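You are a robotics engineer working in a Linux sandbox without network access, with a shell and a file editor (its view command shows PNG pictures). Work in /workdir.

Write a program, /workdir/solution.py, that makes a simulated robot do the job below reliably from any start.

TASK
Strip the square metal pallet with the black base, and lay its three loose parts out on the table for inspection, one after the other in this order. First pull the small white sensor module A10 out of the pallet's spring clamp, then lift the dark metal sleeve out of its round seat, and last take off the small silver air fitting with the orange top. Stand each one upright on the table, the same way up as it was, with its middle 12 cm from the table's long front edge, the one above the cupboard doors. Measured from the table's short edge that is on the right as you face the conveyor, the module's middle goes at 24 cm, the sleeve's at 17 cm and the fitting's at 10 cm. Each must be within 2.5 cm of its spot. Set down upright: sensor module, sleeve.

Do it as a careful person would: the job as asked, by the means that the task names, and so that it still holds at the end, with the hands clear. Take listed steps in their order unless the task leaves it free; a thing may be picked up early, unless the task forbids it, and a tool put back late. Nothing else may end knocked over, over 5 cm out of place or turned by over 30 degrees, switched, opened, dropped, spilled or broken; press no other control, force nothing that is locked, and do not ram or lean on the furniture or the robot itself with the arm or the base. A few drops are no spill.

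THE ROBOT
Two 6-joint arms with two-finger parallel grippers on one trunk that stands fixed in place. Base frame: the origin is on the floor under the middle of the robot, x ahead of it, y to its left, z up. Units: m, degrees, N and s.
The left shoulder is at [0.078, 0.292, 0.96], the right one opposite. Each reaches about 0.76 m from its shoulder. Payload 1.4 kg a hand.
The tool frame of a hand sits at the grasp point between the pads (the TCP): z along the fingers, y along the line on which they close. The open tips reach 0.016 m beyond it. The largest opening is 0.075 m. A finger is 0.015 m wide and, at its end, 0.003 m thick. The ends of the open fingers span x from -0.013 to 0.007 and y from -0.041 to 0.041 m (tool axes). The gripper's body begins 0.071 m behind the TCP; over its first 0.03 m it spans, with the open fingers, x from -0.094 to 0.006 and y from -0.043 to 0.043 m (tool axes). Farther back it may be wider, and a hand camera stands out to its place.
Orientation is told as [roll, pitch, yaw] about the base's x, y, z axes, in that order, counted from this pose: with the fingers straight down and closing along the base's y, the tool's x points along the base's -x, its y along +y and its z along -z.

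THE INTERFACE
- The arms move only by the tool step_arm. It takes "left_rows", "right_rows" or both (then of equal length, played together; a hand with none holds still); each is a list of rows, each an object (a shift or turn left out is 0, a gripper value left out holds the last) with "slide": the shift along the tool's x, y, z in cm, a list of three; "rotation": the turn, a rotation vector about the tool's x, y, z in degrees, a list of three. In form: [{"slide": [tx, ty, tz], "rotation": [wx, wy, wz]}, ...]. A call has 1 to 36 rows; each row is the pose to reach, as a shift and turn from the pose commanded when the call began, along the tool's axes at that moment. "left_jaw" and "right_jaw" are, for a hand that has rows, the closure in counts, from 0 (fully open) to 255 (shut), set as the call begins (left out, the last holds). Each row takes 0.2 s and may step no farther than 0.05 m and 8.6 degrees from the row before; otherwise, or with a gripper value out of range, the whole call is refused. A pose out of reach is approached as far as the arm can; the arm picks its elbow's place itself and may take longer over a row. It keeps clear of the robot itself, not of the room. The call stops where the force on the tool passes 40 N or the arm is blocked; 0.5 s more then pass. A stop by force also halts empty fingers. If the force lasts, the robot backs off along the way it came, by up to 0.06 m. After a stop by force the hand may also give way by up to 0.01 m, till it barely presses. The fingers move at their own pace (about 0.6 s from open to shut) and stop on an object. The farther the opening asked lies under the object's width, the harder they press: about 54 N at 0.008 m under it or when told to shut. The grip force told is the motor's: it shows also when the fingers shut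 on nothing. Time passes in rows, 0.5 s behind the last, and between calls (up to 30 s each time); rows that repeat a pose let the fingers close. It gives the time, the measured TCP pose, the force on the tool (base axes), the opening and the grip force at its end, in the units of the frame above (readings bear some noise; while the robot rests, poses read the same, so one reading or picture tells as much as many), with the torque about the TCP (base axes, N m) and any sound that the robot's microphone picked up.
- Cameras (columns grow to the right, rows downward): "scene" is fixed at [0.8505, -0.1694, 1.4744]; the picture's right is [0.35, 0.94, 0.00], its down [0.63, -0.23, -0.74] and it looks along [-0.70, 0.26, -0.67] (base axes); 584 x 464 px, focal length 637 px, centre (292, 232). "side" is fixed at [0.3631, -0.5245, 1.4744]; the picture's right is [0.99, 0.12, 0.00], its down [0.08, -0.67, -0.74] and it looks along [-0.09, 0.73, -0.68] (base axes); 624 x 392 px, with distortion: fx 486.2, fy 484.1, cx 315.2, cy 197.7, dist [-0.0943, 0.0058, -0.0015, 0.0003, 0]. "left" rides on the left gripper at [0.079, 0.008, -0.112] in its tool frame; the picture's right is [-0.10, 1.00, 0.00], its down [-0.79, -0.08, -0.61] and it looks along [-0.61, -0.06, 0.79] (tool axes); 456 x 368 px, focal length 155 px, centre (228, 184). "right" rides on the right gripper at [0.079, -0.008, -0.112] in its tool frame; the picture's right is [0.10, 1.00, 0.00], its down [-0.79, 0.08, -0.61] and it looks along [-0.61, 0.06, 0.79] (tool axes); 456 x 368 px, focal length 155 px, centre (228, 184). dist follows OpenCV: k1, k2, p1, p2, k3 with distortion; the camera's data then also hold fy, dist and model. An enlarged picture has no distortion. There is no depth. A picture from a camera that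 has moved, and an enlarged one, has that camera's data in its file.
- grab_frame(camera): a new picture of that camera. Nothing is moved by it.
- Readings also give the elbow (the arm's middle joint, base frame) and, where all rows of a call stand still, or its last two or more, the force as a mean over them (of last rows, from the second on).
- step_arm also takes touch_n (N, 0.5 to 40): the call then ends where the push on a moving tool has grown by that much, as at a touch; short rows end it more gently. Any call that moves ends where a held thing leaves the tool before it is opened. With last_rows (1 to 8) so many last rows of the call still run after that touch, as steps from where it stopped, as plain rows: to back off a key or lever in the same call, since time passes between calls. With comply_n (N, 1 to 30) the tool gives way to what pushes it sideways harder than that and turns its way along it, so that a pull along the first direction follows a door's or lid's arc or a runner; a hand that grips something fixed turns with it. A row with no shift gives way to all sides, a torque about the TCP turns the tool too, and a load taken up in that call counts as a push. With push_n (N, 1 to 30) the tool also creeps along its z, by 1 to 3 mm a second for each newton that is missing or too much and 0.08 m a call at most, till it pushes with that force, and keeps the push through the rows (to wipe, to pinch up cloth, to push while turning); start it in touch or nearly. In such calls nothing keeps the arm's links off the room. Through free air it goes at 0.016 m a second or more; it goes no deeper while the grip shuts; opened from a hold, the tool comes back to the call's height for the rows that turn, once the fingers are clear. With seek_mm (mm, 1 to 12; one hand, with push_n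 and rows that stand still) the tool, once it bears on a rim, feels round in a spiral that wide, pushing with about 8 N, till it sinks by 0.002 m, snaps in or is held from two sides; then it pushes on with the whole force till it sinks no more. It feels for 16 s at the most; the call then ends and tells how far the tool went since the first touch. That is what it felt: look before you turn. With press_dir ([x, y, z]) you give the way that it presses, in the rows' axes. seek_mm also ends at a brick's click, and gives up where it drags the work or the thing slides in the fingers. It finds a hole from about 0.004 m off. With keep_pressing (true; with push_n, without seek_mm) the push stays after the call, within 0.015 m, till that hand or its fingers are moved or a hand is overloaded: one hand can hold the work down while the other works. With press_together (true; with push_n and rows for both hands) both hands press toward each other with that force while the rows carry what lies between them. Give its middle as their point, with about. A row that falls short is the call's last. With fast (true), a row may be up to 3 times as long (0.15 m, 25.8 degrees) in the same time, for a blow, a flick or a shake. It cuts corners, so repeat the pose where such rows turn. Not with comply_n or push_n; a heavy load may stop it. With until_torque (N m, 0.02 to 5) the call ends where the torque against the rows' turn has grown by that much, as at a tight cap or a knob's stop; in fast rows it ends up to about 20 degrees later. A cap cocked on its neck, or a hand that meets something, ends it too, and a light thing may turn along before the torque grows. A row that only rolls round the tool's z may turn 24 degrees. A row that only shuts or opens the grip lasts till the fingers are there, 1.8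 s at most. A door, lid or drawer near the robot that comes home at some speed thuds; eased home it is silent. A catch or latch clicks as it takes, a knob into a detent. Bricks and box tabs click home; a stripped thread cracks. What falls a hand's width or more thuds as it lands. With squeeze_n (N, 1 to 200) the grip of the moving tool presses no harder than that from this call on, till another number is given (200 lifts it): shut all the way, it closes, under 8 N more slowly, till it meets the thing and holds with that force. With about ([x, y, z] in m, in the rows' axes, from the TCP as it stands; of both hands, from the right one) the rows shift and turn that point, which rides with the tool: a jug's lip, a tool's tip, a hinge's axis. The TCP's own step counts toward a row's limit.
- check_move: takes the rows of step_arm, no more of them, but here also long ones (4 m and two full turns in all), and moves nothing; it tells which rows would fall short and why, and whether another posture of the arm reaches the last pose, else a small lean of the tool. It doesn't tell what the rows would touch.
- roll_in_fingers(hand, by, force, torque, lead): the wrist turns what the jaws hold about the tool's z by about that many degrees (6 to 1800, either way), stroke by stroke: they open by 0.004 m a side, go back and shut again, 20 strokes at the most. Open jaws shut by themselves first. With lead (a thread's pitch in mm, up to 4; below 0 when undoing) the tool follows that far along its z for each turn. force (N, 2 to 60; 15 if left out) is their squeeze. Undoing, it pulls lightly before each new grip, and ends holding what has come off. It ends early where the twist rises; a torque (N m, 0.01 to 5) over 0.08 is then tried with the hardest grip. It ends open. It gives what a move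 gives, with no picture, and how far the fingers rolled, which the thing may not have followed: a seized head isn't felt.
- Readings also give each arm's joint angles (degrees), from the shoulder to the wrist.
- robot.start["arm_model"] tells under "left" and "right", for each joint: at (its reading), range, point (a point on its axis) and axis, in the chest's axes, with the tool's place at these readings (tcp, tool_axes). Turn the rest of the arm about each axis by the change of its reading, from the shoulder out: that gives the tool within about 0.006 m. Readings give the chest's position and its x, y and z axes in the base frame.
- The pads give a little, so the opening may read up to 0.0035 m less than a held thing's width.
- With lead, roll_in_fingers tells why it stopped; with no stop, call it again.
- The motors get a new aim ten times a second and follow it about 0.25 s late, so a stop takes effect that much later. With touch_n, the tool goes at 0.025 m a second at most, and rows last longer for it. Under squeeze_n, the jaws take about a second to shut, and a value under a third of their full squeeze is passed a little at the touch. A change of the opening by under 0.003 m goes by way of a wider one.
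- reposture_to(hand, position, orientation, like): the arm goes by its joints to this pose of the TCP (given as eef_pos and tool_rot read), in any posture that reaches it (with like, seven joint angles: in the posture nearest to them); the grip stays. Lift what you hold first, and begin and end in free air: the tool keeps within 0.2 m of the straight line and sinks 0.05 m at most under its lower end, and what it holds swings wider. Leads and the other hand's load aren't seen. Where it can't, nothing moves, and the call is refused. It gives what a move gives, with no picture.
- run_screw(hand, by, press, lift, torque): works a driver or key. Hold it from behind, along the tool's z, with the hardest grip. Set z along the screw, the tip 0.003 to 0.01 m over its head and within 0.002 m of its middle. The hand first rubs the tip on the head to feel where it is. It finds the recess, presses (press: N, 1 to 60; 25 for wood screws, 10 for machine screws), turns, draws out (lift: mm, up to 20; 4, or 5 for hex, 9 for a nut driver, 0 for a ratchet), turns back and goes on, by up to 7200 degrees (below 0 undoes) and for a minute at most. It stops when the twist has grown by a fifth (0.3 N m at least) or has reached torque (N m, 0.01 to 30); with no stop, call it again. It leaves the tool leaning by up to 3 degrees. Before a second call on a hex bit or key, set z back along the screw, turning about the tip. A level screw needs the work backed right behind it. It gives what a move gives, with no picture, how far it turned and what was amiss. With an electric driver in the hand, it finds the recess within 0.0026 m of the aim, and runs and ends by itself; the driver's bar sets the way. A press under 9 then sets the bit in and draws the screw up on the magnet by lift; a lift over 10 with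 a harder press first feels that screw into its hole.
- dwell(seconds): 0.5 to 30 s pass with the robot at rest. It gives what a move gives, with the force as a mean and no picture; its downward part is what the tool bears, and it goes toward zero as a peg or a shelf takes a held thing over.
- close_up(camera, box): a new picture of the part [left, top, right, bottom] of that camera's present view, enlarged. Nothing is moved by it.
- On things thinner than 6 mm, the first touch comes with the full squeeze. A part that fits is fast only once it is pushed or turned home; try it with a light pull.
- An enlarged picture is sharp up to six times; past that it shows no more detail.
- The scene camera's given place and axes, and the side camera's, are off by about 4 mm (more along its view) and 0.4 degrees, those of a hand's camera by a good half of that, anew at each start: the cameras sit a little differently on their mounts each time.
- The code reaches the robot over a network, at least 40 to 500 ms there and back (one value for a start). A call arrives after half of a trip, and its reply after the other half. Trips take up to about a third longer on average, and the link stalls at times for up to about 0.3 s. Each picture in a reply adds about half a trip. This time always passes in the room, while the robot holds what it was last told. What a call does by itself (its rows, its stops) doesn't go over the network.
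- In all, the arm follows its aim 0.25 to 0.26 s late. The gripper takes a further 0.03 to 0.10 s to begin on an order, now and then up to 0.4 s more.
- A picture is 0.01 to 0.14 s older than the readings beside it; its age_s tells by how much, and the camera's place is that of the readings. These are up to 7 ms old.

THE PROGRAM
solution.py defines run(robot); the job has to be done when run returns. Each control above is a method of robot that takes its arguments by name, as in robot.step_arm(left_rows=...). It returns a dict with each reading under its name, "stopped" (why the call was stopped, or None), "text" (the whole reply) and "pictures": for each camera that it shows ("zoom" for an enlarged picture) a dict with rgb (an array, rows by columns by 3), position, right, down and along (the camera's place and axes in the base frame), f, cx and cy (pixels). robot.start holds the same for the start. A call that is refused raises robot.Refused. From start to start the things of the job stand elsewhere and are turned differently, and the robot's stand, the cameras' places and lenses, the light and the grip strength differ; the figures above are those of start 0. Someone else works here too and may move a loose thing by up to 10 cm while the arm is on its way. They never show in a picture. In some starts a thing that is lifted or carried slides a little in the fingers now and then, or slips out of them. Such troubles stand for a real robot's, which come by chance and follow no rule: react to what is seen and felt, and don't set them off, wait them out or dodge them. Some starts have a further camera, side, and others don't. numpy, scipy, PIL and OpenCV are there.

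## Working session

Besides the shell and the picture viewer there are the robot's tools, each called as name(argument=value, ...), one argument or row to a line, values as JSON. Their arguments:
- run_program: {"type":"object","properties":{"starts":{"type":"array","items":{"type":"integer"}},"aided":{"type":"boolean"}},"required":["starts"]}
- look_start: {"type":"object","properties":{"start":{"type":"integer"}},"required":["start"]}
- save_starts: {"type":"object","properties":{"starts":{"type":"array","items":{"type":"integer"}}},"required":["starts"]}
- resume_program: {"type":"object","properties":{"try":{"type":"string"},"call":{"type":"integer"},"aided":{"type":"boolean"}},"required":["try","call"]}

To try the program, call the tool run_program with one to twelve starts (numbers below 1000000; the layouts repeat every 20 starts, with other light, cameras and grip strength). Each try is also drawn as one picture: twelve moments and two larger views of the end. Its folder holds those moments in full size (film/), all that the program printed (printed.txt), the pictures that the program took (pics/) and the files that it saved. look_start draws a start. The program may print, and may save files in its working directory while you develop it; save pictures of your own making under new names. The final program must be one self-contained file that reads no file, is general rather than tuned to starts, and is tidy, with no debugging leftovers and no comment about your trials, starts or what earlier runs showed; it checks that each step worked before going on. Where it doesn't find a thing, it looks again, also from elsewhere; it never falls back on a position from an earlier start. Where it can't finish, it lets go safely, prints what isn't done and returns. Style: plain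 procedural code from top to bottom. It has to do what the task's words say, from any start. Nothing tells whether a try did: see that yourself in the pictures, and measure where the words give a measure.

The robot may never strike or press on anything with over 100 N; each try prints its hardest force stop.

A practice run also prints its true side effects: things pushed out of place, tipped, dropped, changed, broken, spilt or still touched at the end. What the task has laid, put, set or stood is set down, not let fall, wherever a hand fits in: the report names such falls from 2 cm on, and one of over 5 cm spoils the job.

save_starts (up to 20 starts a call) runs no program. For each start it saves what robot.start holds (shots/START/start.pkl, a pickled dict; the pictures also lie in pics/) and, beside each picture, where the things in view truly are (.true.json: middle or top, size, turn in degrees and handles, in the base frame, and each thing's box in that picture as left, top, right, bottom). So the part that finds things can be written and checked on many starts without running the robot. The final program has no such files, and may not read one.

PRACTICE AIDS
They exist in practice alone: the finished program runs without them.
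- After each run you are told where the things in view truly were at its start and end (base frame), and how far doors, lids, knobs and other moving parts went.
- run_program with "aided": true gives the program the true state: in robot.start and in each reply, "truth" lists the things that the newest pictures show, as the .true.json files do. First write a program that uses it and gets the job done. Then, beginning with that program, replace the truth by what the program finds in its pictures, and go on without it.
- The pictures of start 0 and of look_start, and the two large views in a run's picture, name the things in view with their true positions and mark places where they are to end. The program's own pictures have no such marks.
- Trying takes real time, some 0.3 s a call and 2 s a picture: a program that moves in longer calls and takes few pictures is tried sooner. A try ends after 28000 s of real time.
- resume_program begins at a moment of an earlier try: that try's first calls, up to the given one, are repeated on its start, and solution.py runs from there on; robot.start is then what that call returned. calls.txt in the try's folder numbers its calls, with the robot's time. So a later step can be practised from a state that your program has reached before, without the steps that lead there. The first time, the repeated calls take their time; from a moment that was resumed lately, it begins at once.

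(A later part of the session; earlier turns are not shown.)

```bash
cd /workdir && ls -la . src && cat build.py && cat src/a_geom.py src/b_models.py
```

```text
.:
total 113548
drwxr-xr-x  7 agent agent     4096 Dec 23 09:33 .
drwxr-xr-x 22 root  root      4096 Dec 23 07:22 ..
-rw-r--r--  1 agent agent      407 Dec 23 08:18 an1.py
-rw-r--r--  1 agent agent     1541 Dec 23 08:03 ba.py
-rw-r--r--  1 agent agent 18733709 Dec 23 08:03 ba0.pkl
-rw-r--r--  1 agent agent 18734004 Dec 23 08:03 ba1.pkl
-rw-r--r--  1 agent agent     1988 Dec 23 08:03 ba2.py
-rw-r--r--  1 agent agent      432 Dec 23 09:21 build.py
-rw-r--r--  1 agent agent      696 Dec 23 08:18 env.py
-rw-r--r--  1 agent agent     1634 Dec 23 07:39 ex1.py
-rw-r--r--  1 agent agent     2442 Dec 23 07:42 ex2.py
-rw-r--r--  1 agent agent     1286 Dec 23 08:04 fing.py
-rw-r--r--  1 agent agent     3016 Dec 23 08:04 fing2.py
-rw-r--r--  1 agent agent     4770 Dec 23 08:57 fit17.pkl
-rw-r--r--  1 agent agent     4770 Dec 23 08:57 fit21.pkl
-rw-r--r--  1 agent agent     1436 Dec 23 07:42 kin.py
-rw-r--r--  1 agent agent     1648 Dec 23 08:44 lib.py
-rw-r--r--  1 agent agent     1751 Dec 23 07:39 lib0.py
-rw-r--r--  1 agent agent      693 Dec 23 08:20 m1.py
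-rw-r--r--  1 agent agent      807 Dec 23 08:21 m2.py
-rw-r--r--  1 agent agent     1047 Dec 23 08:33 m3.py
-rw-r--r--  1 agent agent     3117 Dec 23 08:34 m4.py
-rw-r--r--  1 agent agent     3082 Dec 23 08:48 m5.py
-rw-r--r--  1 agent agent     2096 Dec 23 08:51 m6.py
-rw-r--r--  1 agent agent     1096 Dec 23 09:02 m7.py
-rw-r--r--  1 agent agent     2381 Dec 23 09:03 m8.py
-rw-r--r--  1 agent agent     1228 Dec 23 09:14 m9.py
-rw-r--r--  1 agent agent  3592639 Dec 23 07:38 m_left.png
-rw-r--r--  1 agent agent  3506510 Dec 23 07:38 m_right.png
-rw-r--r--  1 agent agent  3582888 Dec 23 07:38 m_scene.png
-rw-r--r--  1 agent agent  3703602 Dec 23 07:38 m_side.png
-rw-r--r--  1 agent agent      541 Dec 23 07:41 mont.py
-rw-r--r--  1 agent agent     2151 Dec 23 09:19 o1.txt
-rw-r--r--  1 agent agent     2151 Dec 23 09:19 o2.txt
-rw-r--r--  1 agent agent 60552813 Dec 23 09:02 partviews.pkl
drwxr-xr-x  2 agent agent     4096 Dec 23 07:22 pics
-rw-r--r--  1 agent agent     1328 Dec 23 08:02 rect.py
drwxr-xr-x 42 agent agent     4096 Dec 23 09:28 runs
-rw-r--r--  1 agent agent     1176 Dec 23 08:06 sc.py
drwxr-xr-x 22 agent agent     4096 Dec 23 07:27 shots
-rw-r--r--  1 agent agent    50659 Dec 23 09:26 solution.py
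-rw-r--r--  1 agent agent     1111 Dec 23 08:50 spec.pkl
drwxr-xr-x  2 agent agent     4096 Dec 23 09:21 src
drwxr-xr-x  3 agent agent     4096 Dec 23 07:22 start0
-rw-r--r--  1 agent agent     1086 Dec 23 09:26 summ.py
-rw-r--r--  1 agent agent      684 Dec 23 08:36 t1.py
-rw-r--r--  1 agent agent     2266 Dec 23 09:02 t10.py
-rw-r--r--  1 agent agent     2033 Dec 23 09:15 t11.py
-rw-r--r--  1 agent agent     1214 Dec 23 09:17 t12.py
-rw-r--r--  1 agent agent      439 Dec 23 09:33 t13.py
-rw-r--r--  1 agent agent     1071 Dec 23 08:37 t2.py
-rw-r--r--  1 agent agent      174 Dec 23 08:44 t3.py
-rw-r--r--  1 agent agent      318 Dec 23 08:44 t4.py
-rw-r--r--  1 agent agent      729 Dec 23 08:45 t5.py
-rw-r--r--  1 agent agent      635 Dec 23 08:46 t6.py
-rw-r--r--  1 agent agent      262 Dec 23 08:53 t7.py
-rw-r--r--  1 agent agent     1008 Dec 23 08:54 t8.py
-rw-r--r--  1 agent agent      264 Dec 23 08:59 t9.py
-rw-r--r--  1 agent agent     1136 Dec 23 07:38 tab.py
-rw-r--r--  1 agent agent     5227 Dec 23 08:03 trk.py
-rw-r--r--  1 agent agent  1673854 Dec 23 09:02 v1.png
-rw-r--r--  1 agent agent  1876152 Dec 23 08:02 v2.png
-rw-r--r--  1 agent agent    14626 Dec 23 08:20 views.pkl

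src:
total 88
drwxr-xr-x 2 agent agent  4096 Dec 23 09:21 .
drwxr-xr-x 7 agent agent  4096 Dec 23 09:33 ..
-rw-r--r-- 1 agent agent  2911 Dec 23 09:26 a_geom.py
-rw-r--r-- 1 agent agent  2384 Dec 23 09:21 b_models.py
-rw-r--r-- 1 agent agent 10000 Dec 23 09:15 c_vision.py
-rw-r--r-- 1 agent agent  8216 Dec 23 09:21 d_arm.py
-rw-r--r-- 1 agent agent  3200 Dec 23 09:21 dbg.py
-rw-r--r-- 1 agent agent  3588 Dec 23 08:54 e_find.py
-rw-r--r-- 1 agent agent  4413 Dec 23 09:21 f_parts.py
-rw-r--r-- 1 agent agent 15947 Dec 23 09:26 g_job.py
-rw-r--r-- 1 agent agent  3352 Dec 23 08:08 v1.py
-rw-r--r-- 1 agent agent  3614 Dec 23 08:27 v2.py
-rw-r--r-- 1 agent agent  4919 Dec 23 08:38 v3.py
import sys,glob,re
s=''.join(open(f).read() for f in sorted(glob.glob('/workdir/src/[a-u]_*.py')))
if len(sys.argv)>1 and sys.argv[1]=='final':
    s=''.join(l for l in s.splitlines(True) if not l.rstrip().endswith('# dev'))
else:
    s+=open('/workdir/src/dbg.py').read()
    for f in sys.argv[1:]: s+='\n'+open(f).read()
compile(s,'solution.py','exec');open('/workdir/solution.py','w').write(s);print(len(s.splitlines()),'lines')
from types import SimpleNamespace

import cv2
import numpy as np
from scipy.spatial.transform import Rotation

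# ---------------------------------------------------------------- poses (4 x 4 matrices, m)

TOOL_DOWN = np.diag([-1.0, 1.0, -1.0])
UP = np.array([0.0, 0.0, 1.0])
inv = np.linalg.inv
norm = np.linalg.norm


def pose(position, axes=np.eye(3)):
    result = np.eye(4)
    result[:3, :3], result[:3, 3] = axes, position
    return result


def turn(vector):
    return Rotation.from_rotvec(vector).as_matrix()


def turn_vector(axes):
    return Rotation.from_matrix(axes).as_rotvec()


def about_z(degrees):
    return turn(UP * np.radians(degrees))


def tool_axes(roll, pitch, yaw):
    return Rotation.from_euler("xyz", [roll, pitch, yaw], degrees=True).as_matrix() @ TOOL_DOWN


def carry(frame, points):
    return np.asarray(points) @ frame[:3, :3].T + frame[:3, 3]


def shifted(frame, shift):
    return pose(frame[:3, 3] + shift, frame[:3, :3])


def apart(frame, other):
    return norm(frame[:3, 3] - other[:3, 3])


def heading(vector):
    return np.degrees(np.arctan2(vector[1], vector[0]))


def wrapped(degrees, period=360.0):
    return (degrees + period / 2) % period - period / 2


def difference(target, frame):
    """Shift and turn from frame to target, in base axes."""
    return np.r_[target[:3, 3] - frame[:3, 3], turn_vector(target[:3, :3] @ frame[:3, :3].T)]


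def nudged(frame, change):
    return pose(frame[:3, 3] + change[:3], turn(change[3:]) @ frame[:3, :3])


def box_corners(frame, radius, height):
    return carry(frame, [(x, y, z) for x in (-radius, radius) for y in (-radius, radius) for z in (0, height)])


# ---------------------------------------------------------------- shapes (given in mm)

def prism(corners, bottom, top, colour=None, edges="all"):
    """An upright convex prism; edges says which of its edges show well: all, top or none."""
    corners = np.array(corners, float) / 1000
    along = np.roll(corners, -1, 0) - corners
    outward = np.c_[along[:, 1], -along[:, 0], np.zeros(len(along))] / norm(along, axis=1)[:, None]
    return SimpleNamespace(corners=corners, bottom=bottom / 1000, top=top / 1000, colour=colour, edges=edges,
                           normals=np.vstack([outward, UP, -UP]),
                           offsets=np.r_[(outward[:, :2] * corners).sum(1), top / 1000, -bottom / 1000])


def block(x0, x1, y0, y1, bottom, top, colour=None, edges="all"):
    return prism([(x0, y0), (x1, y0), (x1, y1), (x0, y1)], bottom, top, colour, edges)


def post(x, y, radius, bottom, top, colour=None, edges="all", sides=20):
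    angles = np.arange(sides) * 2 * np.pi / sides
    return prism(np.c_[x + radius * np.cos(angles), y + radius * np.sin(angles)], bottom, top, colour, edges)


def ring(x, y, radius, height):
    """A circle that is seen on a top face."""
    return post(x, y, radius, height - 0.01, height, edges="top")


# Each thing's frame has its origin under its middle and z up. The pallet's x runs from the clamp to the sleeve.
WORKSPACE = np.array([0.45, 0.0, 0.8])
PLATE_WIDTH = 0.156
PLATE_HEIGHT = 0.0472
NEST_HEIGHT = 0.0593
NEST = np.array([-0.030, -0.004, NEST_HEIGHT])
SEAT = np.array([0.021, 0.0118, PLATE_HEIGHT])
PALLET = [
    block(-80, 80, -80, 80, 0, 44, edges="top"),
    block(-75.2, 77, -78, 78, 44, 47.2, edges="top"),
    block(-79, -75.6, -78, 78, 40, 47, edges="top"),
    block(-53.8, -16.2, -64.8, -43.4, 47, 69.7, edges="top"),
    block(-53.6, -50.5, -43.4, 38, 47, 69.8, edges="top"),
    block(-18.4, -11.3, -43.1, 38, 47, 68.9, edges="top"),
    block(-54, -20.2, 38, 75.8, 47, 63, edges="top"),
    block(-16.1, -5, 51.9, 73.8, 47, 66.4, edges="top"),
    block(0.4, 11.6, 51.9, 73.8, 47, 66.4, edges="top"),
    block(-16, 31.7, -52.9, -43.9, 50, 54.6, edges="top"),
    block(-42, -18.4, -39, 38, 47, 59, edges="none"),
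    post(21, 11.8, 11.4, 47, 51.6, edges="top"),
    ring(-36, -54.9, 3.9, 70), ring(-36, 53.9, 4.9, 63.1),
    ring(12.7, -60.2, 5.4, 47.4), ring(32.3, -59.3, 2.2, 47.4), ring(59.7, 57.9, 5.2, 47.4),
]
MODULE = [
    block(-11, 11, -17, 17, 0, 1.6),
    block(-10, 10.2, -16.2, 16.3, 1.6, 12.1, "white"),
    post(0, -3.4, 8.1, 12.1, 13.7),
    post(0, -3.4, 5, 13.7, 27, "dark"),
    ring(0, -3.4, 4.1, 27.1),
    block(-8.8, -0.4, 5.6, 15.3, 12.1, 12.5, "green", "top"),
]
SLEEVE = [
    post(0, 0, 7.35, 9.8, 14.3, "brown"),
    post(0, 0, 7.05, 14.3, 23, "dark"),
    ring(0, 0, 6.15, 23.2),
    post(0, 0, 7.35, 0, 9.8, "dark"),
]
FITTING = [
    post(0, 0, 4.9, 0, 7),
    post(0, 0, 7.2, 7, 17.3, sides=6),
    post(0, 0, 5.8, 19.3, 21.4, "orange"),
    ring(0, 0, 2.9, 21.5),
]
# Logarithms of red over green and of green over blue, their tolerance, and whether it is lighter or darker than its ground.
COLOURS = {"white": (0.01, 0.07, 0.17, 1), "dark": (0.0, 0.1, 0.17, -1), "brown": (0.21, 0.17, 0.1, 0),
           "green": (-0.35, 0.45, 0.3, 0), "orange": (0.65, 0.6, 0.3, 0)}
# The outline of a finger as its hand's camera sees it: tool x, distance outward from the pad, tool z.
FINGER = np.array([(-36.2, 1.1, -19.3), (-6.9, -0.1, 14.3), (6.3, 0.3, 16.4), (5.6, 2.6, 13.7),
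                   (5.6, 7.3, -11.9), (6.0, 17.4, -36.9)]) / 1000
FINGER_ROOT = np.array([(-65, 0, -60), (-65, 30, -71), (6, 35, -71), (6, 0, -71)]) / 1000
```

```bash
cd /workdir && cat src/c_vision.py src/d_arm.py
```

```text
# ---------------------------------------------------------------- fitting shapes to pictures

def camera_pose(picture):
    left, _, right = np.linalg.svd(np.stack([picture["right"], picture["down"], picture["along"]], 1))
    return pose(picture["position"], left @ right)


def make_view(picture, camera=None):
    """A picture with its colour gradients and the pose of its camera."""
    smooth = cv2.GaussianBlur(np.log(picture["rgb"].astype(np.float32) + 20), (0, 0), 0.9)
    return SimpleNamespace(rgb=picture["rgb"], smooth=smooth, f=picture["f"],
                           centre=np.array([picture["cx"], picture["cy"]]) - 0.5,
                           size=np.array(picture["rgb"].shape[1::-1]),
                           gx=cv2.Sobel(smooth, cv2.CV_32F, 1, 0) / 8, gy=cv2.Sobel(smooth, cv2.CV_32F, 0, 1) / 8,
                           free=np.ones(picture["rgb"].shape[:2], np.float32),
                           camera=camera_pose(picture) if camera is None else camera)


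def pixels(view, points):
    """Pixels of points given in the camera's frame."""
    return points[..., :2] / np.maximum(points[..., 2:], 0.005) * view.f + view.centre


def sample(image, places):
    if not places.size:
        return np.zeros(places.shape[:-1] + image.shape[2:])
    places = np.clip(places, -9, 9999).astype(np.float32)
    return cv2.remap(image, places[..., 0], places[..., 1], cv2.INTER_LINEAR)


def along_lines(starts, ends, spacing):
    """Points spread evenly over line segments, and the direction at each."""
    lengths = norm(ends - starts, axis=1)
    counts = np.maximum(1, np.round(lengths / spacing)).astype(int)
    line = np.repeat(np.arange(len(counts)), counts)
    share = np.concatenate([(np.arange(n) + 0.5) / n for n in counts])
    spans = (ends - starts)[line]
    return starts[line] + share[:, None] * spans, spans / lengths[line, None]


def rim(solid, height):
    return np.c_[solid.corners, np.full(len(solid.corners), height)]


def hidden(solids, points, eye):
    """Which points lie behind one of the solids, seen from eye."""
    result = np.zeros(len(points), bool)
    for solid in solids:
        depth = points @ solid.normals.T - solid.offsets + 0.0002
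        rate = (eye - points) @ solid.normals.T
        crossing = -depth / np.where(np.abs(rate) < 1e-9, 1e-9, rate)
        enter = np.where(rate < -1e-9, crossing, 0).max(1)
        leave = np.where(rate >= -1e-9, crossing, 1).min(1)
        result |= leave > enter
    return result


def outline(solids, eye, spacing):
    """Points and directions on the edges of a shape that show from eye."""
    starts, ends = [], []
    for solid in solids:
        top, bottom = rim(solid, solid.top), rim(solid, solid.bottom)
        if solid.edges != "none":
            starts.append(top)
            ends.append(np.roll(top, -1, 0))
        if solid.edges == "all":
            facing = (solid.normals @ eye > solid.offsets)[:-2]
            upright = (facing != np.roll(facing, 1)) | (len(top) <= 6)
            starts += [bottom, bottom[upright]]
            ends += [np.roll(bottom, -1, 0), top[upright]]
    points, directions = along_lines(np.vstack(starts), np.vstack(ends), spacing)
    shown = ~hidden(solids, points, eye)
    return points[shown], directions[shown]


def project_edges(view, placed, points, directions):
    """For edge points of a thing placed in the camera's frame: 3D places, pixels and normals of those in sight."""
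    spots = carry(placed, points)
    places = pixels(view, spots)
    tangents = pixels(view, carry(placed, points + 1e-4 * directions)) - places
    tangents /= norm(tangents, axis=1, keepdims=True) + 1e-12
    seen = (spots[:, 2] > 0.02) & (places > 3).all(1) & (places < view.size - 4).all(1)
    seen &= sample(view.free, places[None])[0] > 0.99
    return spots[seen], places[seen], np.c_[-tangents[seen, 1], tangents[seen, 0]]


def edge_strength(gx, gy, nx, ny):
    """How strongly the colour changes along the normal rather than across it."""
    return np.maximum(norm(gx * nx + gy * ny, axis=-1) - norm(gy * nx - gx * ny, axis=-1), 0)


def nearest_edges(view, places, normals, reach):
    """Offsets along the normals to the likeliest edge within reach, and a weight for each."""
    steps = np.arange(-reach, reach + 0.01, 0.5)
    probes = places[:, None] + steps[None, :, None] * normals[:, None]
    strength = edge_strength(sample(view.gx, probes), sample(view.gy, probes),
                             normals[:, 0, None, None], normals[:, 1, None, None])
    before, here, after = strength[:, :-2], strength[:, 1:-1], strength[:, 2:]
    merit = ((here >= before) & (here > after)) * here / (here + 0.08) * np.exp(-(steps[1:-1] / reach) ** 2)
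    peak = np.arange(len(places)), merit.argmax(1)
    before, here, after = before[peak], here[peak], after[peak]
    fraction = np.clip(0.5 * (before - after) / np.minimum(before - 2 * here + after, -1e-9), -0.5, 0.5)
    return steps[1:-1][peak[1]] + 0.5 * fraction, (merit[peak] > 0) * here / (here + 0.05)


def fit_edges(view, placed, edges, spread, reaches=(8, 6, 4, 3, 3, 2, 2), pivot=(0, 0, 0)):
    """Refines a thing's pose in the camera's frame; returns it and how well the edges agree (0 to 1).

    edges(eye) gives the edge points; spread says how far the pose may plausibly shift (m) and turn about
    pivot (degrees), along the three axes that the thing has at the outset.
    """
    spread = np.r_[spread[:3], np.radians(spread[3:])]
    axes, moved, quality = placed[:3, :3], np.zeros(6), 0.0
    for reach in reaches:
        spots, places, normals = project_edges(view, placed, *edges(inv(placed)[:3, 3]))
        if len(spots) < 15:
            return placed, 0.0
        offsets, weights = nearest_edges(view, places, normals, reach)
        centre = carry(placed, pivot)
        pull = np.c_[normals, -(normals * spots[:, :2]).sum(1) / spots[:, 2]] * view.f / spots[:, 2:]
        slopes = np.c_[pull @ axes, np.cross(spots - centre, pull) @ axes] * spread
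        step = np.zeros(6)
        for _ in range(4):
            trust = weights / (1 + ((offsets - slopes @ step) / (0.3 * reach)) ** 2)
            step = np.linalg.solve(slopes.T @ (slopes * trust[:, None]) + np.eye(6), slopes.T @ (trust * offsets) - moved)
        moved += step
        change = turn(axes @ (step * spread)[3:])
        placed = pose(centre - change @ centre + axes @ (step * spread)[:3], change) @ placed
        quality = float(np.mean(weights * np.exp(-0.5 * ((offsets - slopes @ step) / 0.8) ** 2)))
    return placed, quality


def slide_edges(view, guesses, edges, reach):
    """Slides each guessed pose across the picture, by up to reach pixels, to where its edges fit best; best first."""
    maps, results, half = [], [], int(reach) // 2
    for angle in np.arange(8) * np.pi / 8:
        strength = edge_strength(view.gx, view.gy, np.float32(np.cos(angle)), np.float32(np.sin(angle)))
        maps.append(np.pad(cv2.GaussianBlur(view.free * strength / (strength + 0.05), (0, 0), 2)[::2, ::2], half + 1))
    for placed in guesses:
        spots, places, normals = project_edges(view, placed, *edges(inv(placed)[:3, 3]))
        if len(spots) < 15:
            continue
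        bins = np.round(np.arctan2(normals[:, 1], normals[:, 0]) / np.pi * 8).astype(int) % 8
        total = sum(maps[b][y + 1:y + 2 * half + 2, x + 1:x + 2 * half + 2]
                    for (x, y), b in zip(np.round(places / 2).astype(int), bins))
        y, x = np.unravel_index(total.argmax(), total.shape)
        shift = np.array([x - half, y - half, 0]) * 2 / view.f * spots[:, 2].mean()
        results.append((total.max() / len(spots), shifted(placed, shift)))
    return [placed for _, placed in sorted(results, key=lambda result: -result[0])]


def best(fits):
    return max(fits, key=lambda fit: fit[1], default=(None, 0.0))


def pallet_edges(eye):
    return outline(PALLET, eye, 0.0025)


def fit_pallet(view, placed, doubt):
    """Refines the pallet's pose in the camera's frame, where the camera's aim is uncertain by doubt degrees."""
    middle = UP * PLATE_HEIGHT
    centre = carry(placed, middle)
    rolls = np.radians(np.arange(-(doubt // 2), doubt // 2 + 1) * 2)
    guesses = [pose(centre * depth, turn(centre / norm(centre) * roll)) @ placed
               for roll in rolls for depth in np.linspace(-0.012, 0.012, 7) * doubt]
    guesses = slide_edges(view, guesses, pallet_edges, min(view.f * np.radians(doubt) + 16, 100))[:4] + [placed]
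    spread = [0.02, 0.02, 0.02, 3, 3, 3]
    found = best(fit_edges(view, guess, pallet_edges, spread, pivot=middle) for guess in guesses)
    for _ in range(3):
        others = [found[0] @ pose(middle, turn(tilt)) @ pose(-middle) for tilt in 0.04 * np.vstack([np.eye(3), -np.eye(3)])]
        others += [shifted(found[0], centre * depth) for depth in (-0.025, 0.025)]
        other = best(fit_edges(view, guess, pallet_edges, spread, pivot=middle) for guess in others)
        if other[1] < found[1] + 0.01:
            break
        found = other
    return found


def finger_points(points, side, opening):
    return (points + [0, opening / 2, 0]) * [1, side, 1]


def finger_edges(opening):
    lines = [finger_points(FINGER, side, opening) for side in (-1, 1)]
    found = along_lines(np.vstack([line[:-1] for line in lines]), np.vstack([line[1:] for line in lines]), 0.0015)
    return lambda eye: found


def mask_hand(view, mount, opening):
    """Marks the part of a hand camera's picture that the hand itself fills."""
    pieces = [finger_points(points, side, opening) for side in (-1, 1)
              for points in (FINGER[:5], np.vstack([FINGER[[0, 4, 5]], FINGER_ROOT]))]
    pieces.append(np.array([(x, y, z) for x in (-0.094, 0.006) for y in (-0.045, 0.045) for z in (-0.066, -0.12)]))
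    for piece in pieces:
        hull = cv2.convexHull(np.round(pixels(view, carry(inv(mount), piece))).astype(np.int32))
        cv2.fillConvexPoly(view.free, hull, 0)
    view.free = cv2.erode(view.free, np.ones((5, 5)))


# ---------------------------------------------------------------- the arms

JOINTS = [0, 1, 3, 4, 5, 6]
JOINT_MARGIN = 2.0
PLAY = np.radians([0.15, 0.7, 0.45, 0.45, 0.35, 0.2])
WIDEST = 0.075


class Unfinished(Exception):
    """A step could not be done."""


def make_arm(robot, side):
    model = robot.start["arm_model"][side]
    chest = pose(robot.start["chest position"], np.array(robot.start["chest axes"]).T)
    arm = SimpleNamespace(robot=robot, side=side, sightings=[], lag=[-PLAY, PLAY.copy()],
                          points=carry(chest, np.array(model["point"])[JOINTS]),
                          axes=np.array(model["axis"])[JOINTS] @ chest[:3, :3].T,
                          home=np.radians(model["at"])[JOINTS], limits=np.radians(model["range"])[JOINTS],
                          tool=chest @ pose(model["tcp"], np.array(model["tool_axes"]).T))
    arm.axes /= norm(arm.axes, axis=1, keepdims=True)
    take_readings(arm, robot.start)
    arm.command = arm.read
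    arm.mount = inv(arm.read) @ camera_pose(robot.start["pictures"][side])
    arm.stated_mount = arm.mount
    return arm


def take_readings(arm, reply):
    arm.read = pose(reply[arm.side + "_eef_pos"], tool_axes(*reply[arm.side + "_tool_rot"]))
    arm.angles = np.radians(reply[arm.side + "_joint angles"])[JOINTS]
    finer = solve(arm, arm.read)
    if finer is not None:
        arm.angles = finer
    arm.opening = reply[arm.side + "_opening"]
    arm.force = np.array(reply[arm.side + "_wrist_force"])


def forward(arm, angles):
    """The tool's pose at these joint angles, and how it changes with each of them."""
    frame, points, axes = np.eye(4), [], []
    for point, axis, angle in zip(arm.points, arm.axes, angles - arm.home):
        points.append(carry(frame, point))
        axes.append(frame[:3, :3] @ axis)
        rotation = turn(axis * angle)
        frame = frame @ pose(point - rotation @ point, rotation)
    tool = frame @ arm.tool
    return tool, np.c_[np.cross(axes, tool[:3, 3] - points), axes].T


def solve(arm, target):
    """Joint angles for a tool pose, in the arm's present kind of posture; None where there are none."""
    angles = arm.angles.copy()
    for _ in range(40):
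        tool, slopes = forward(arm, angles)
        miss = difference(target, tool)
        if norm(miss) < 2e-5:
            return angles
        step = slopes.T @ np.linalg.solve(slopes @ slopes.T + 1e-5 * np.eye(6), miss)
        angles += step * min(1, 0.3 / np.abs(step).max())
        angles[2] = max(angles[2], np.radians(5))
    return None


def joint_errors(arm, angles):
    """How far the joints truly stand from their readings, judged by the sightings made in like postures."""
    if not arm.sightings:
        return np.zeros(6)
    postures, errors = np.array(arm.sightings).transpose(1, 0, 2)
    weights = (norm((postures - angles) * [1, 1, 1, 0.5, 0.5, 0.3], axis=1) ** 2 + 0.003) ** -2
    return weights @ errors / weights.sum()


def true_pose(arm, angles=None):
    angles = arm.angles if angles is None else angles
    return forward(arm, angles + joint_errors(arm, angles))[0]


def readings_at(arm, target):
    """The joint readings with which the tool truly is at target, and by how many degrees they stay in range."""
    angles = solve(arm, target)
    if angles is None:
        return arm.angles, -90.0
    angles = angles - joint_errors(arm, angles - joint_errors(arm, angles))
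    return angles, np.degrees(min(*(angles - arm.limits[:, 0]), *(arm.limits[:, 1] - angles), angles[2] - np.radians(25)))


def reachable(arm, *targets):
    return all(readings_at(arm, target)[1] > JOINT_MARGIN for target in targets)


def send(arm, poses, jaw=None, **options):
    """Commands the tool through these poses, one a row; returns why it stopped early, or None."""
    if jaw is not None:
        options[arm.side + "_jaw"] = int(np.clip(round(255 * (1 - jaw / WIDEST)), 0, 255))
    for first in range(0, len(poses), 36):
        steps = [inv(arm.command) @ target for target in poses[first:first + 36]]
        rows = [{"slide": (step[:3, 3] * 100).tolist(), "rotation": np.degrees(turn_vector(step[:3, :3])).tolist()}
                for step in steps]
        reply = arm.robot.step_arm(**{arm.side + "_rows": rows}, **options)
        take_readings(arm, reply)
        arm.command = arm.command @ steps[-1]
        LOG(arm, reply, options)  # dev
        stop = reply["stopped"] or ("out of reach" if "out of reach" in reply["text"] else None)
        if stop:
            arm.command = arm.read
            return stop
    return None


def move(arm, *path, pace=0.025, learn=True, **options):
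    """Takes the tool through the true poses of path, leading each joint by the lag that its friction causes."""
    poses, angles, way = [], arm.angles, np.zeros(6)
    for target in path:
        goal, margin = readings_at(arm, target)
        if margin < -3:
            raise Unfinished("a pose is out of the arm's reach")
        span = goal - angles
        change = difference(target, true_pose(arm, angles))
        count = int(np.ceil(max(norm(change[:3]) / pace, np.degrees(norm(change[3:])) / 4, np.degrees(np.abs(span).max()) / 5, 1)))
        way = np.clip(np.degrees(span) / 0.2, -1, 1)
        lead = (arm.lag[1] * (1 + way) + arm.lag[0] * (1 - way)) / 2
        aims = np.clip(angles + lead + np.outer(np.arange(1, count + 1) / count, span), *(arm.limits + [0.005, -0.005]).T)
        poses += [forward(arm, aim)[0] for aim in aims]
        angles = angles + span
    stop = send(arm, poses + poses[-1:], **options)
    if learn and not stop:
        for lag, moved in zip(arm.lag, (way == -1, way == 1)):
            lag += 0.5 * moved * (np.clip(aims[-1] - arm.angles, -0.03, 0.03) - lag)
    return stop


def settle(arm, target, within=0.001):
    """Works against the joints' friction until the tool is at target."""
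    for _ in range(6):
        miss = difference(target, true_pose(arm))
        if (norm(miss[:3]) < within and np.degrees(norm(miss[3:])) < 1) or move(arm, target):
            break
    return norm(difference(target, true_pose(arm))[:3])


def set_jaws(arm, opening, **options):
    return send(arm, [arm.command] * 4, jaw=opening, **options)


def close_up(robot, camera, whole, points, margin=4):
    """An enlarged picture of where these points (in the camera's frame) show in the whole picture."""
    height, width = whole["rgb"].shape[:2]
    places = points[:, :2] / np.maximum(points[:, 2:], 0.01) * whole["f"] + [whole["cx"], whole["cy"]]
    low, high = places.min(0) - margin, places.max(0) + margin
    size = np.clip(high - low, np.array([width, height]) / 6, [width, height])
    low = np.clip((low + high - size) / 2, 0, [width, height] - size)
    return robot.close_up(camera=camera, box=[int(v) for v in np.r_[low, low + size]])["pictures"]["zoom"]


def hand_view(arm, points, margin=4):
    """An enlarged view of these points from the hand's camera."""
    whole = arm.robot.start["pictures"][arm.side]
    picture = close_up(arm.robot, arm.side, whole, carry(inv(true_pose(arm) @ arm.mount), points), margin)
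    angles = solve(arm, camera_pose(picture) @ inv(arm.stated_mount))
    view = make_view(picture, true_pose(arm, angles) @ arm.mount)
    view.angles = angles
    return view


def look_at(arm, frame, radius, height, margin=4):
    """A view from the hand's camera, with the hand masked, of a box that stands on frame."""
    view = hand_view(arm, box_corners(frame, radius, height), margin)
    mask_hand(view, arm.mount, arm.opening)
    return view


def calibrate_mount(arm):
    """Finds where the camera sits on the hand from where it sees the open fingers."""
    edges = finger_edges(arm.opening)
    view = hand_view(arm, carry(true_pose(arm), edges(None)[0]), margin=12)
    guesses = [shifted(inv(arm.mount), [0, 0, depth]) for depth in np.arange(-0.012, 0.0121, 0.002)]
    spread = [0.004, 0.004, 0.004, 0.2, 0.2, 0.2]
    placed, quality = best(fit_edges(view, guess, edges, spread) for guess in slide_edges(view, guesses, edges, 40)[:3])
    note("mount", quality, mm(difference(inv(placed), arm.mount)))  # dev
    if quality > 0.45:
        arm.mount = inv(placed)
    return quality > 0.45
```

```bash
cd /workdir && cat src/e_find.py src/f_parts.py
```

```text
# ---------------------------------------------------------------- finding the pallet and the table's corner

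def plan_edges(view, frame, xs, ys, length):
    """On a grid in frame's xy plane: how clear an edge along y and one along x is, and where the picture shows it."""
    grid = np.stack([*np.meshgrid(xs, ys, indexing="ij"), np.zeros((len(xs), len(ys)))], -1)
    places = pixels(view, carry(inv(view.camera) @ frame, grid))
    colours = cv2.GaussianBlur(sample(view.smooth, places), (0, 0), 0.7)
    shown = cv2.erode((sample(view.free, places) > 0.99).astype(np.float32), np.ones((5, 5)))
    edges = []
    for axis, box in enumerate([(length, 1), (1, length)]):
        across, along = (norm(cv2.blur(np.gradient(colours, axis=a) * shown[..., None], box), axis=-1) for a in (axis, 1 - axis))
        strength = np.maximum(across - along, 0)
        edges.append(strength / (strength + 0.02))
    return edges[0], edges[1], shown


def square_guesses(view):
    """Poses at which the outline of the pallet's plate might lie, the likeliest first."""
    cell, eye, found = 0.0025, view.camera[:3, 3], []
    steps = np.arange(-0.45, 0.45, cell)
    for yaw in range(0, 90, 3):
        frame = pose(WORKSPACE + UP * PLATE_HEIGHT, about_z(yaw))
        ends, sides, _ = plan_edges(view, frame, steps, steps, 3)
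        for size in range(54, 72):
            runs = [np.sqrt(cv2.blur(edges, box).clip(0)) for edges, box in ((ends, (size, 1)), (sides, (1, size)))]
            a, b = size // 2, size // 2 - size
            score = runs[0][:-size, a:b] + runs[0][size:, a:b] + runs[1][a:b, :-size] + runs[1][a:b, size:]
            row, column = np.unravel_index(score.argmax(), score.shape)
            middle = carry(frame, [steps[row] + size * cell / 2, steps[column] + size * cell / 2, 0])
            found.append((score.max(), eye + (middle - eye) * PLATE_WIDTH / (size * cell) - UP * PLATE_HEIGHT, yaw))
    guesses = []
    for _, place, yaw in sorted(found, key=lambda entry: -entry[0]):
        if len(guesses) < 24 and all(norm(place - guess[:3, 3]) > 0.02 for guess in guesses):
            guesses += [pose(place, about_z(yaw + quarter)) for quarter in (0, 90, 180, 270)]
    return guesses


def search_pallet(view):
    """The pallet's pose in the camera's frame, wherever it shows in the picture, and how well it fits."""
    fits = [fit_edges(view, inv(view.camera) @ guess, pallet_edges, [0.01, 0.01, 0.01, 1, 1, 3], reaches=(4, 3, 2, 2))
            for guess in square_guesses(view)]
    return max(fits, key=lambda fit: fit[1])


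def table_edges(eye):
    return along_lines(np.zeros((2, 3)), np.array([[0.2, 0, 0], [0, 0.4, 0]]), 0.003)


def search_corner(view, pallet):
    """The pose of the table's front right corner (x away from the front edge), and how well its edges fit."""
    cell, found = 0.003, []
    xs, ys = np.arange(-0.4, 0.25, cell), np.arange(-0.7, 0.3, cell)
    for yaw in np.arange(-30, 30.1, 1.5):
        frame = pose(pallet[:3, 3], about_z(yaw))
        front, side, _ = plan_edges(view, frame, xs, ys, 5)
        front, side = front.cumsum(1), side.cumsum(0)
        score = (front[:-50, 80:] - front[:-50, :-80]) * (side[50:, :-80] - side[:-50, :-80])
        score = score[xs[:-50] < -0.06][:, ys[:-80] < -0.06]
        row, column = np.unravel_index(score.argmax(), score.shape)
        found.append((frame @ pose([xs[row], ys[column], 0]), score.max()))
    placed, quality = fit_edges(view, inv(view.camera) @ best(found)[0], table_edges, [0.01, 0.01, 1e-6, 1e-3, 1e-3, 2], (3, 2, 2))
    return view.camera @ placed, quality


# ---------------------------------------------------------------- finding the parts

def ground(pallet, point):
    """The height of the surface on which a part stands at this point."""
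    x, y, _ = carry(inv(pallet), point)
    if -0.05 < x < -0.018 and abs(y) < 0.038:
        return pallet[2, 3] + NEST_HEIGHT
    return pallet[2, 3] + (PLATE_HEIGHT if max(abs(x), abs(y)) < 0.08 else 0)


def likeness(colours, name, ground_light):
    """How like the named colour these logarithmic colours are (0 to 1)."""
    red, green, blue = np.moveaxis(colours, -1, 0)
    redness, yellowness, tolerance, lighter = COLOURS[name]
    hue = np.exp(-(np.hypot(red - green - redness, green - blue - yellowness) / tolerance) ** 4)
    return hue * np.clip(lighter * (colours.mean(-1) - ground_light) / 0.2, 0, 1) if lighter else hue


def colour_match(view, part, placed):
    """How well the picture has the part's colours where they belong (0 to 1)."""
    around = pixels(view, carry(placed, 1.6 * np.vstack([rim(solid, 0) for solid in part.shape])))
    light = np.median(sample(view.smooth, around[None]).mean(-1))
    match = 1.0
    for solid in (solid for solid in part.shape if solid.colour):
        top = rim(solid, solid.top)
        edge = along_lines(top, np.roll(top, -1, 0), 0.002)[0]
        points = np.vstack([0.8 * edge + 0.2 * top.mean(0), edge - UP * (solid.top - solid.bottom) / 2])
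        places = pixels(view, carry(placed, points[~hidden(part.shape, points, inv(placed)[:3, 3])]))
        if len(places) > 2:
            match *= min(0.3 + 2 * np.mean(likeness(sample(view.smooth, places[None]), solid.colour, light)), 1)
    return match


def fit_part(view, part, guesses, pallet, reach, doubt=0.0002):
    """The part's pose within reach (m) of one of the guesses, and how sure it is; its height is known within doubt."""
    eye, local = view.camera[:3, 3], inv(pallet) @ guesses[0]

    def edges(source):
        points, directions = outline(part.shape, source, 0.001)
        shown = ~hidden(PALLET, carry(local, points) + 0.0005 * UP, carry(inv(pallet), eye))
        return points[shown], directions[shown]

    fits, span = [], reach * view.f / norm(guesses[0][:3, 3] - eye)
    for placed in slide_edges(view, [inv(view.camera) @ guess for guess in guesses], edges, min(span, 80))[:6]:
        frame = view.camera @ placed
        frame[:3, 3] = eye + (frame[:3, 3] - eye) * (guesses[0][2, 3] - eye[2]) / (frame[2, 3] - eye[2])
        local = inv(pallet) @ frame
        placed, quality = fit_edges(view, inv(view.camera) @ frame, edges, [0.01, 0.01, doubt, 0.01, 0.01, 10], (4, 3, 3, 2, 2))
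        source = inv(placed)[:3, 3]
        shown = len(project_edges(view, placed, *edges(source))[0]) / len(outline(part.shape, source, 0.001)[0])
        fits.append((view.camera @ placed, quality * min(shown / 0.7, 1) * colour_match(view, part, placed)))
    return best(fits)


def turned_guesses(part, point, mark=(0, 0, 0)):
    """The part in each of its turns about the upright, with mark (in its own frame) at point."""
    return [pose(point, about_z(yaw)) @ pose(-np.array(mark)) for yaw in range(0, part.period, 15)]


def search_part(view, part, pallet, near, radius):
    """The part's likeliest poses within radius of near, going by its most telling colour, and how sure each is."""
    solid = next(solid for solid in part.shape if solid.colour == part.colour)
    mark = rim(solid, (solid.top + solid.bottom) / 2).mean(0)
    eye = view.camera[:3, 3]
    scale = view.f / norm(near - eye)
    marks = likeness(view.smooth, part.colour, 0) * view.free
    marks = cv2.GaussianBlur(marks, (0, 0), 0.003 * scale) - 2 * cv2.GaussianBlur(marks, (0, 0), 0.015 * scale)
    rows, columns = np.nonzero((marks == cv2.dilate(marks, np.ones((int(0.015 * scale) | 1,) * 2))) & (marks > 0.03))
    fits = []
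    for index in np.argsort(-marks[rows, columns]):
        ray = view.camera[:3, :3] @ np.r_[([columns[index], rows[index]] - view.centre) / view.f, 1]
        for level in pallet[2, 3] + np.array([NEST_HEIGHT, PLATE_HEIGHT, 0]):
            point = eye + ray * (level + mark[2] - eye[2]) / min(ray[2], -1e-6)
            if len(fits) < 12 and norm((point - near)[:2]) < radius and abs(ground(pallet, point) - level) < 0.001:
                fits.append(fit_part(view, part, turned_guesses(part, point, mark), pallet, 0.012))
    return sorted(fits, key=lambda fit: -fit[1])
```

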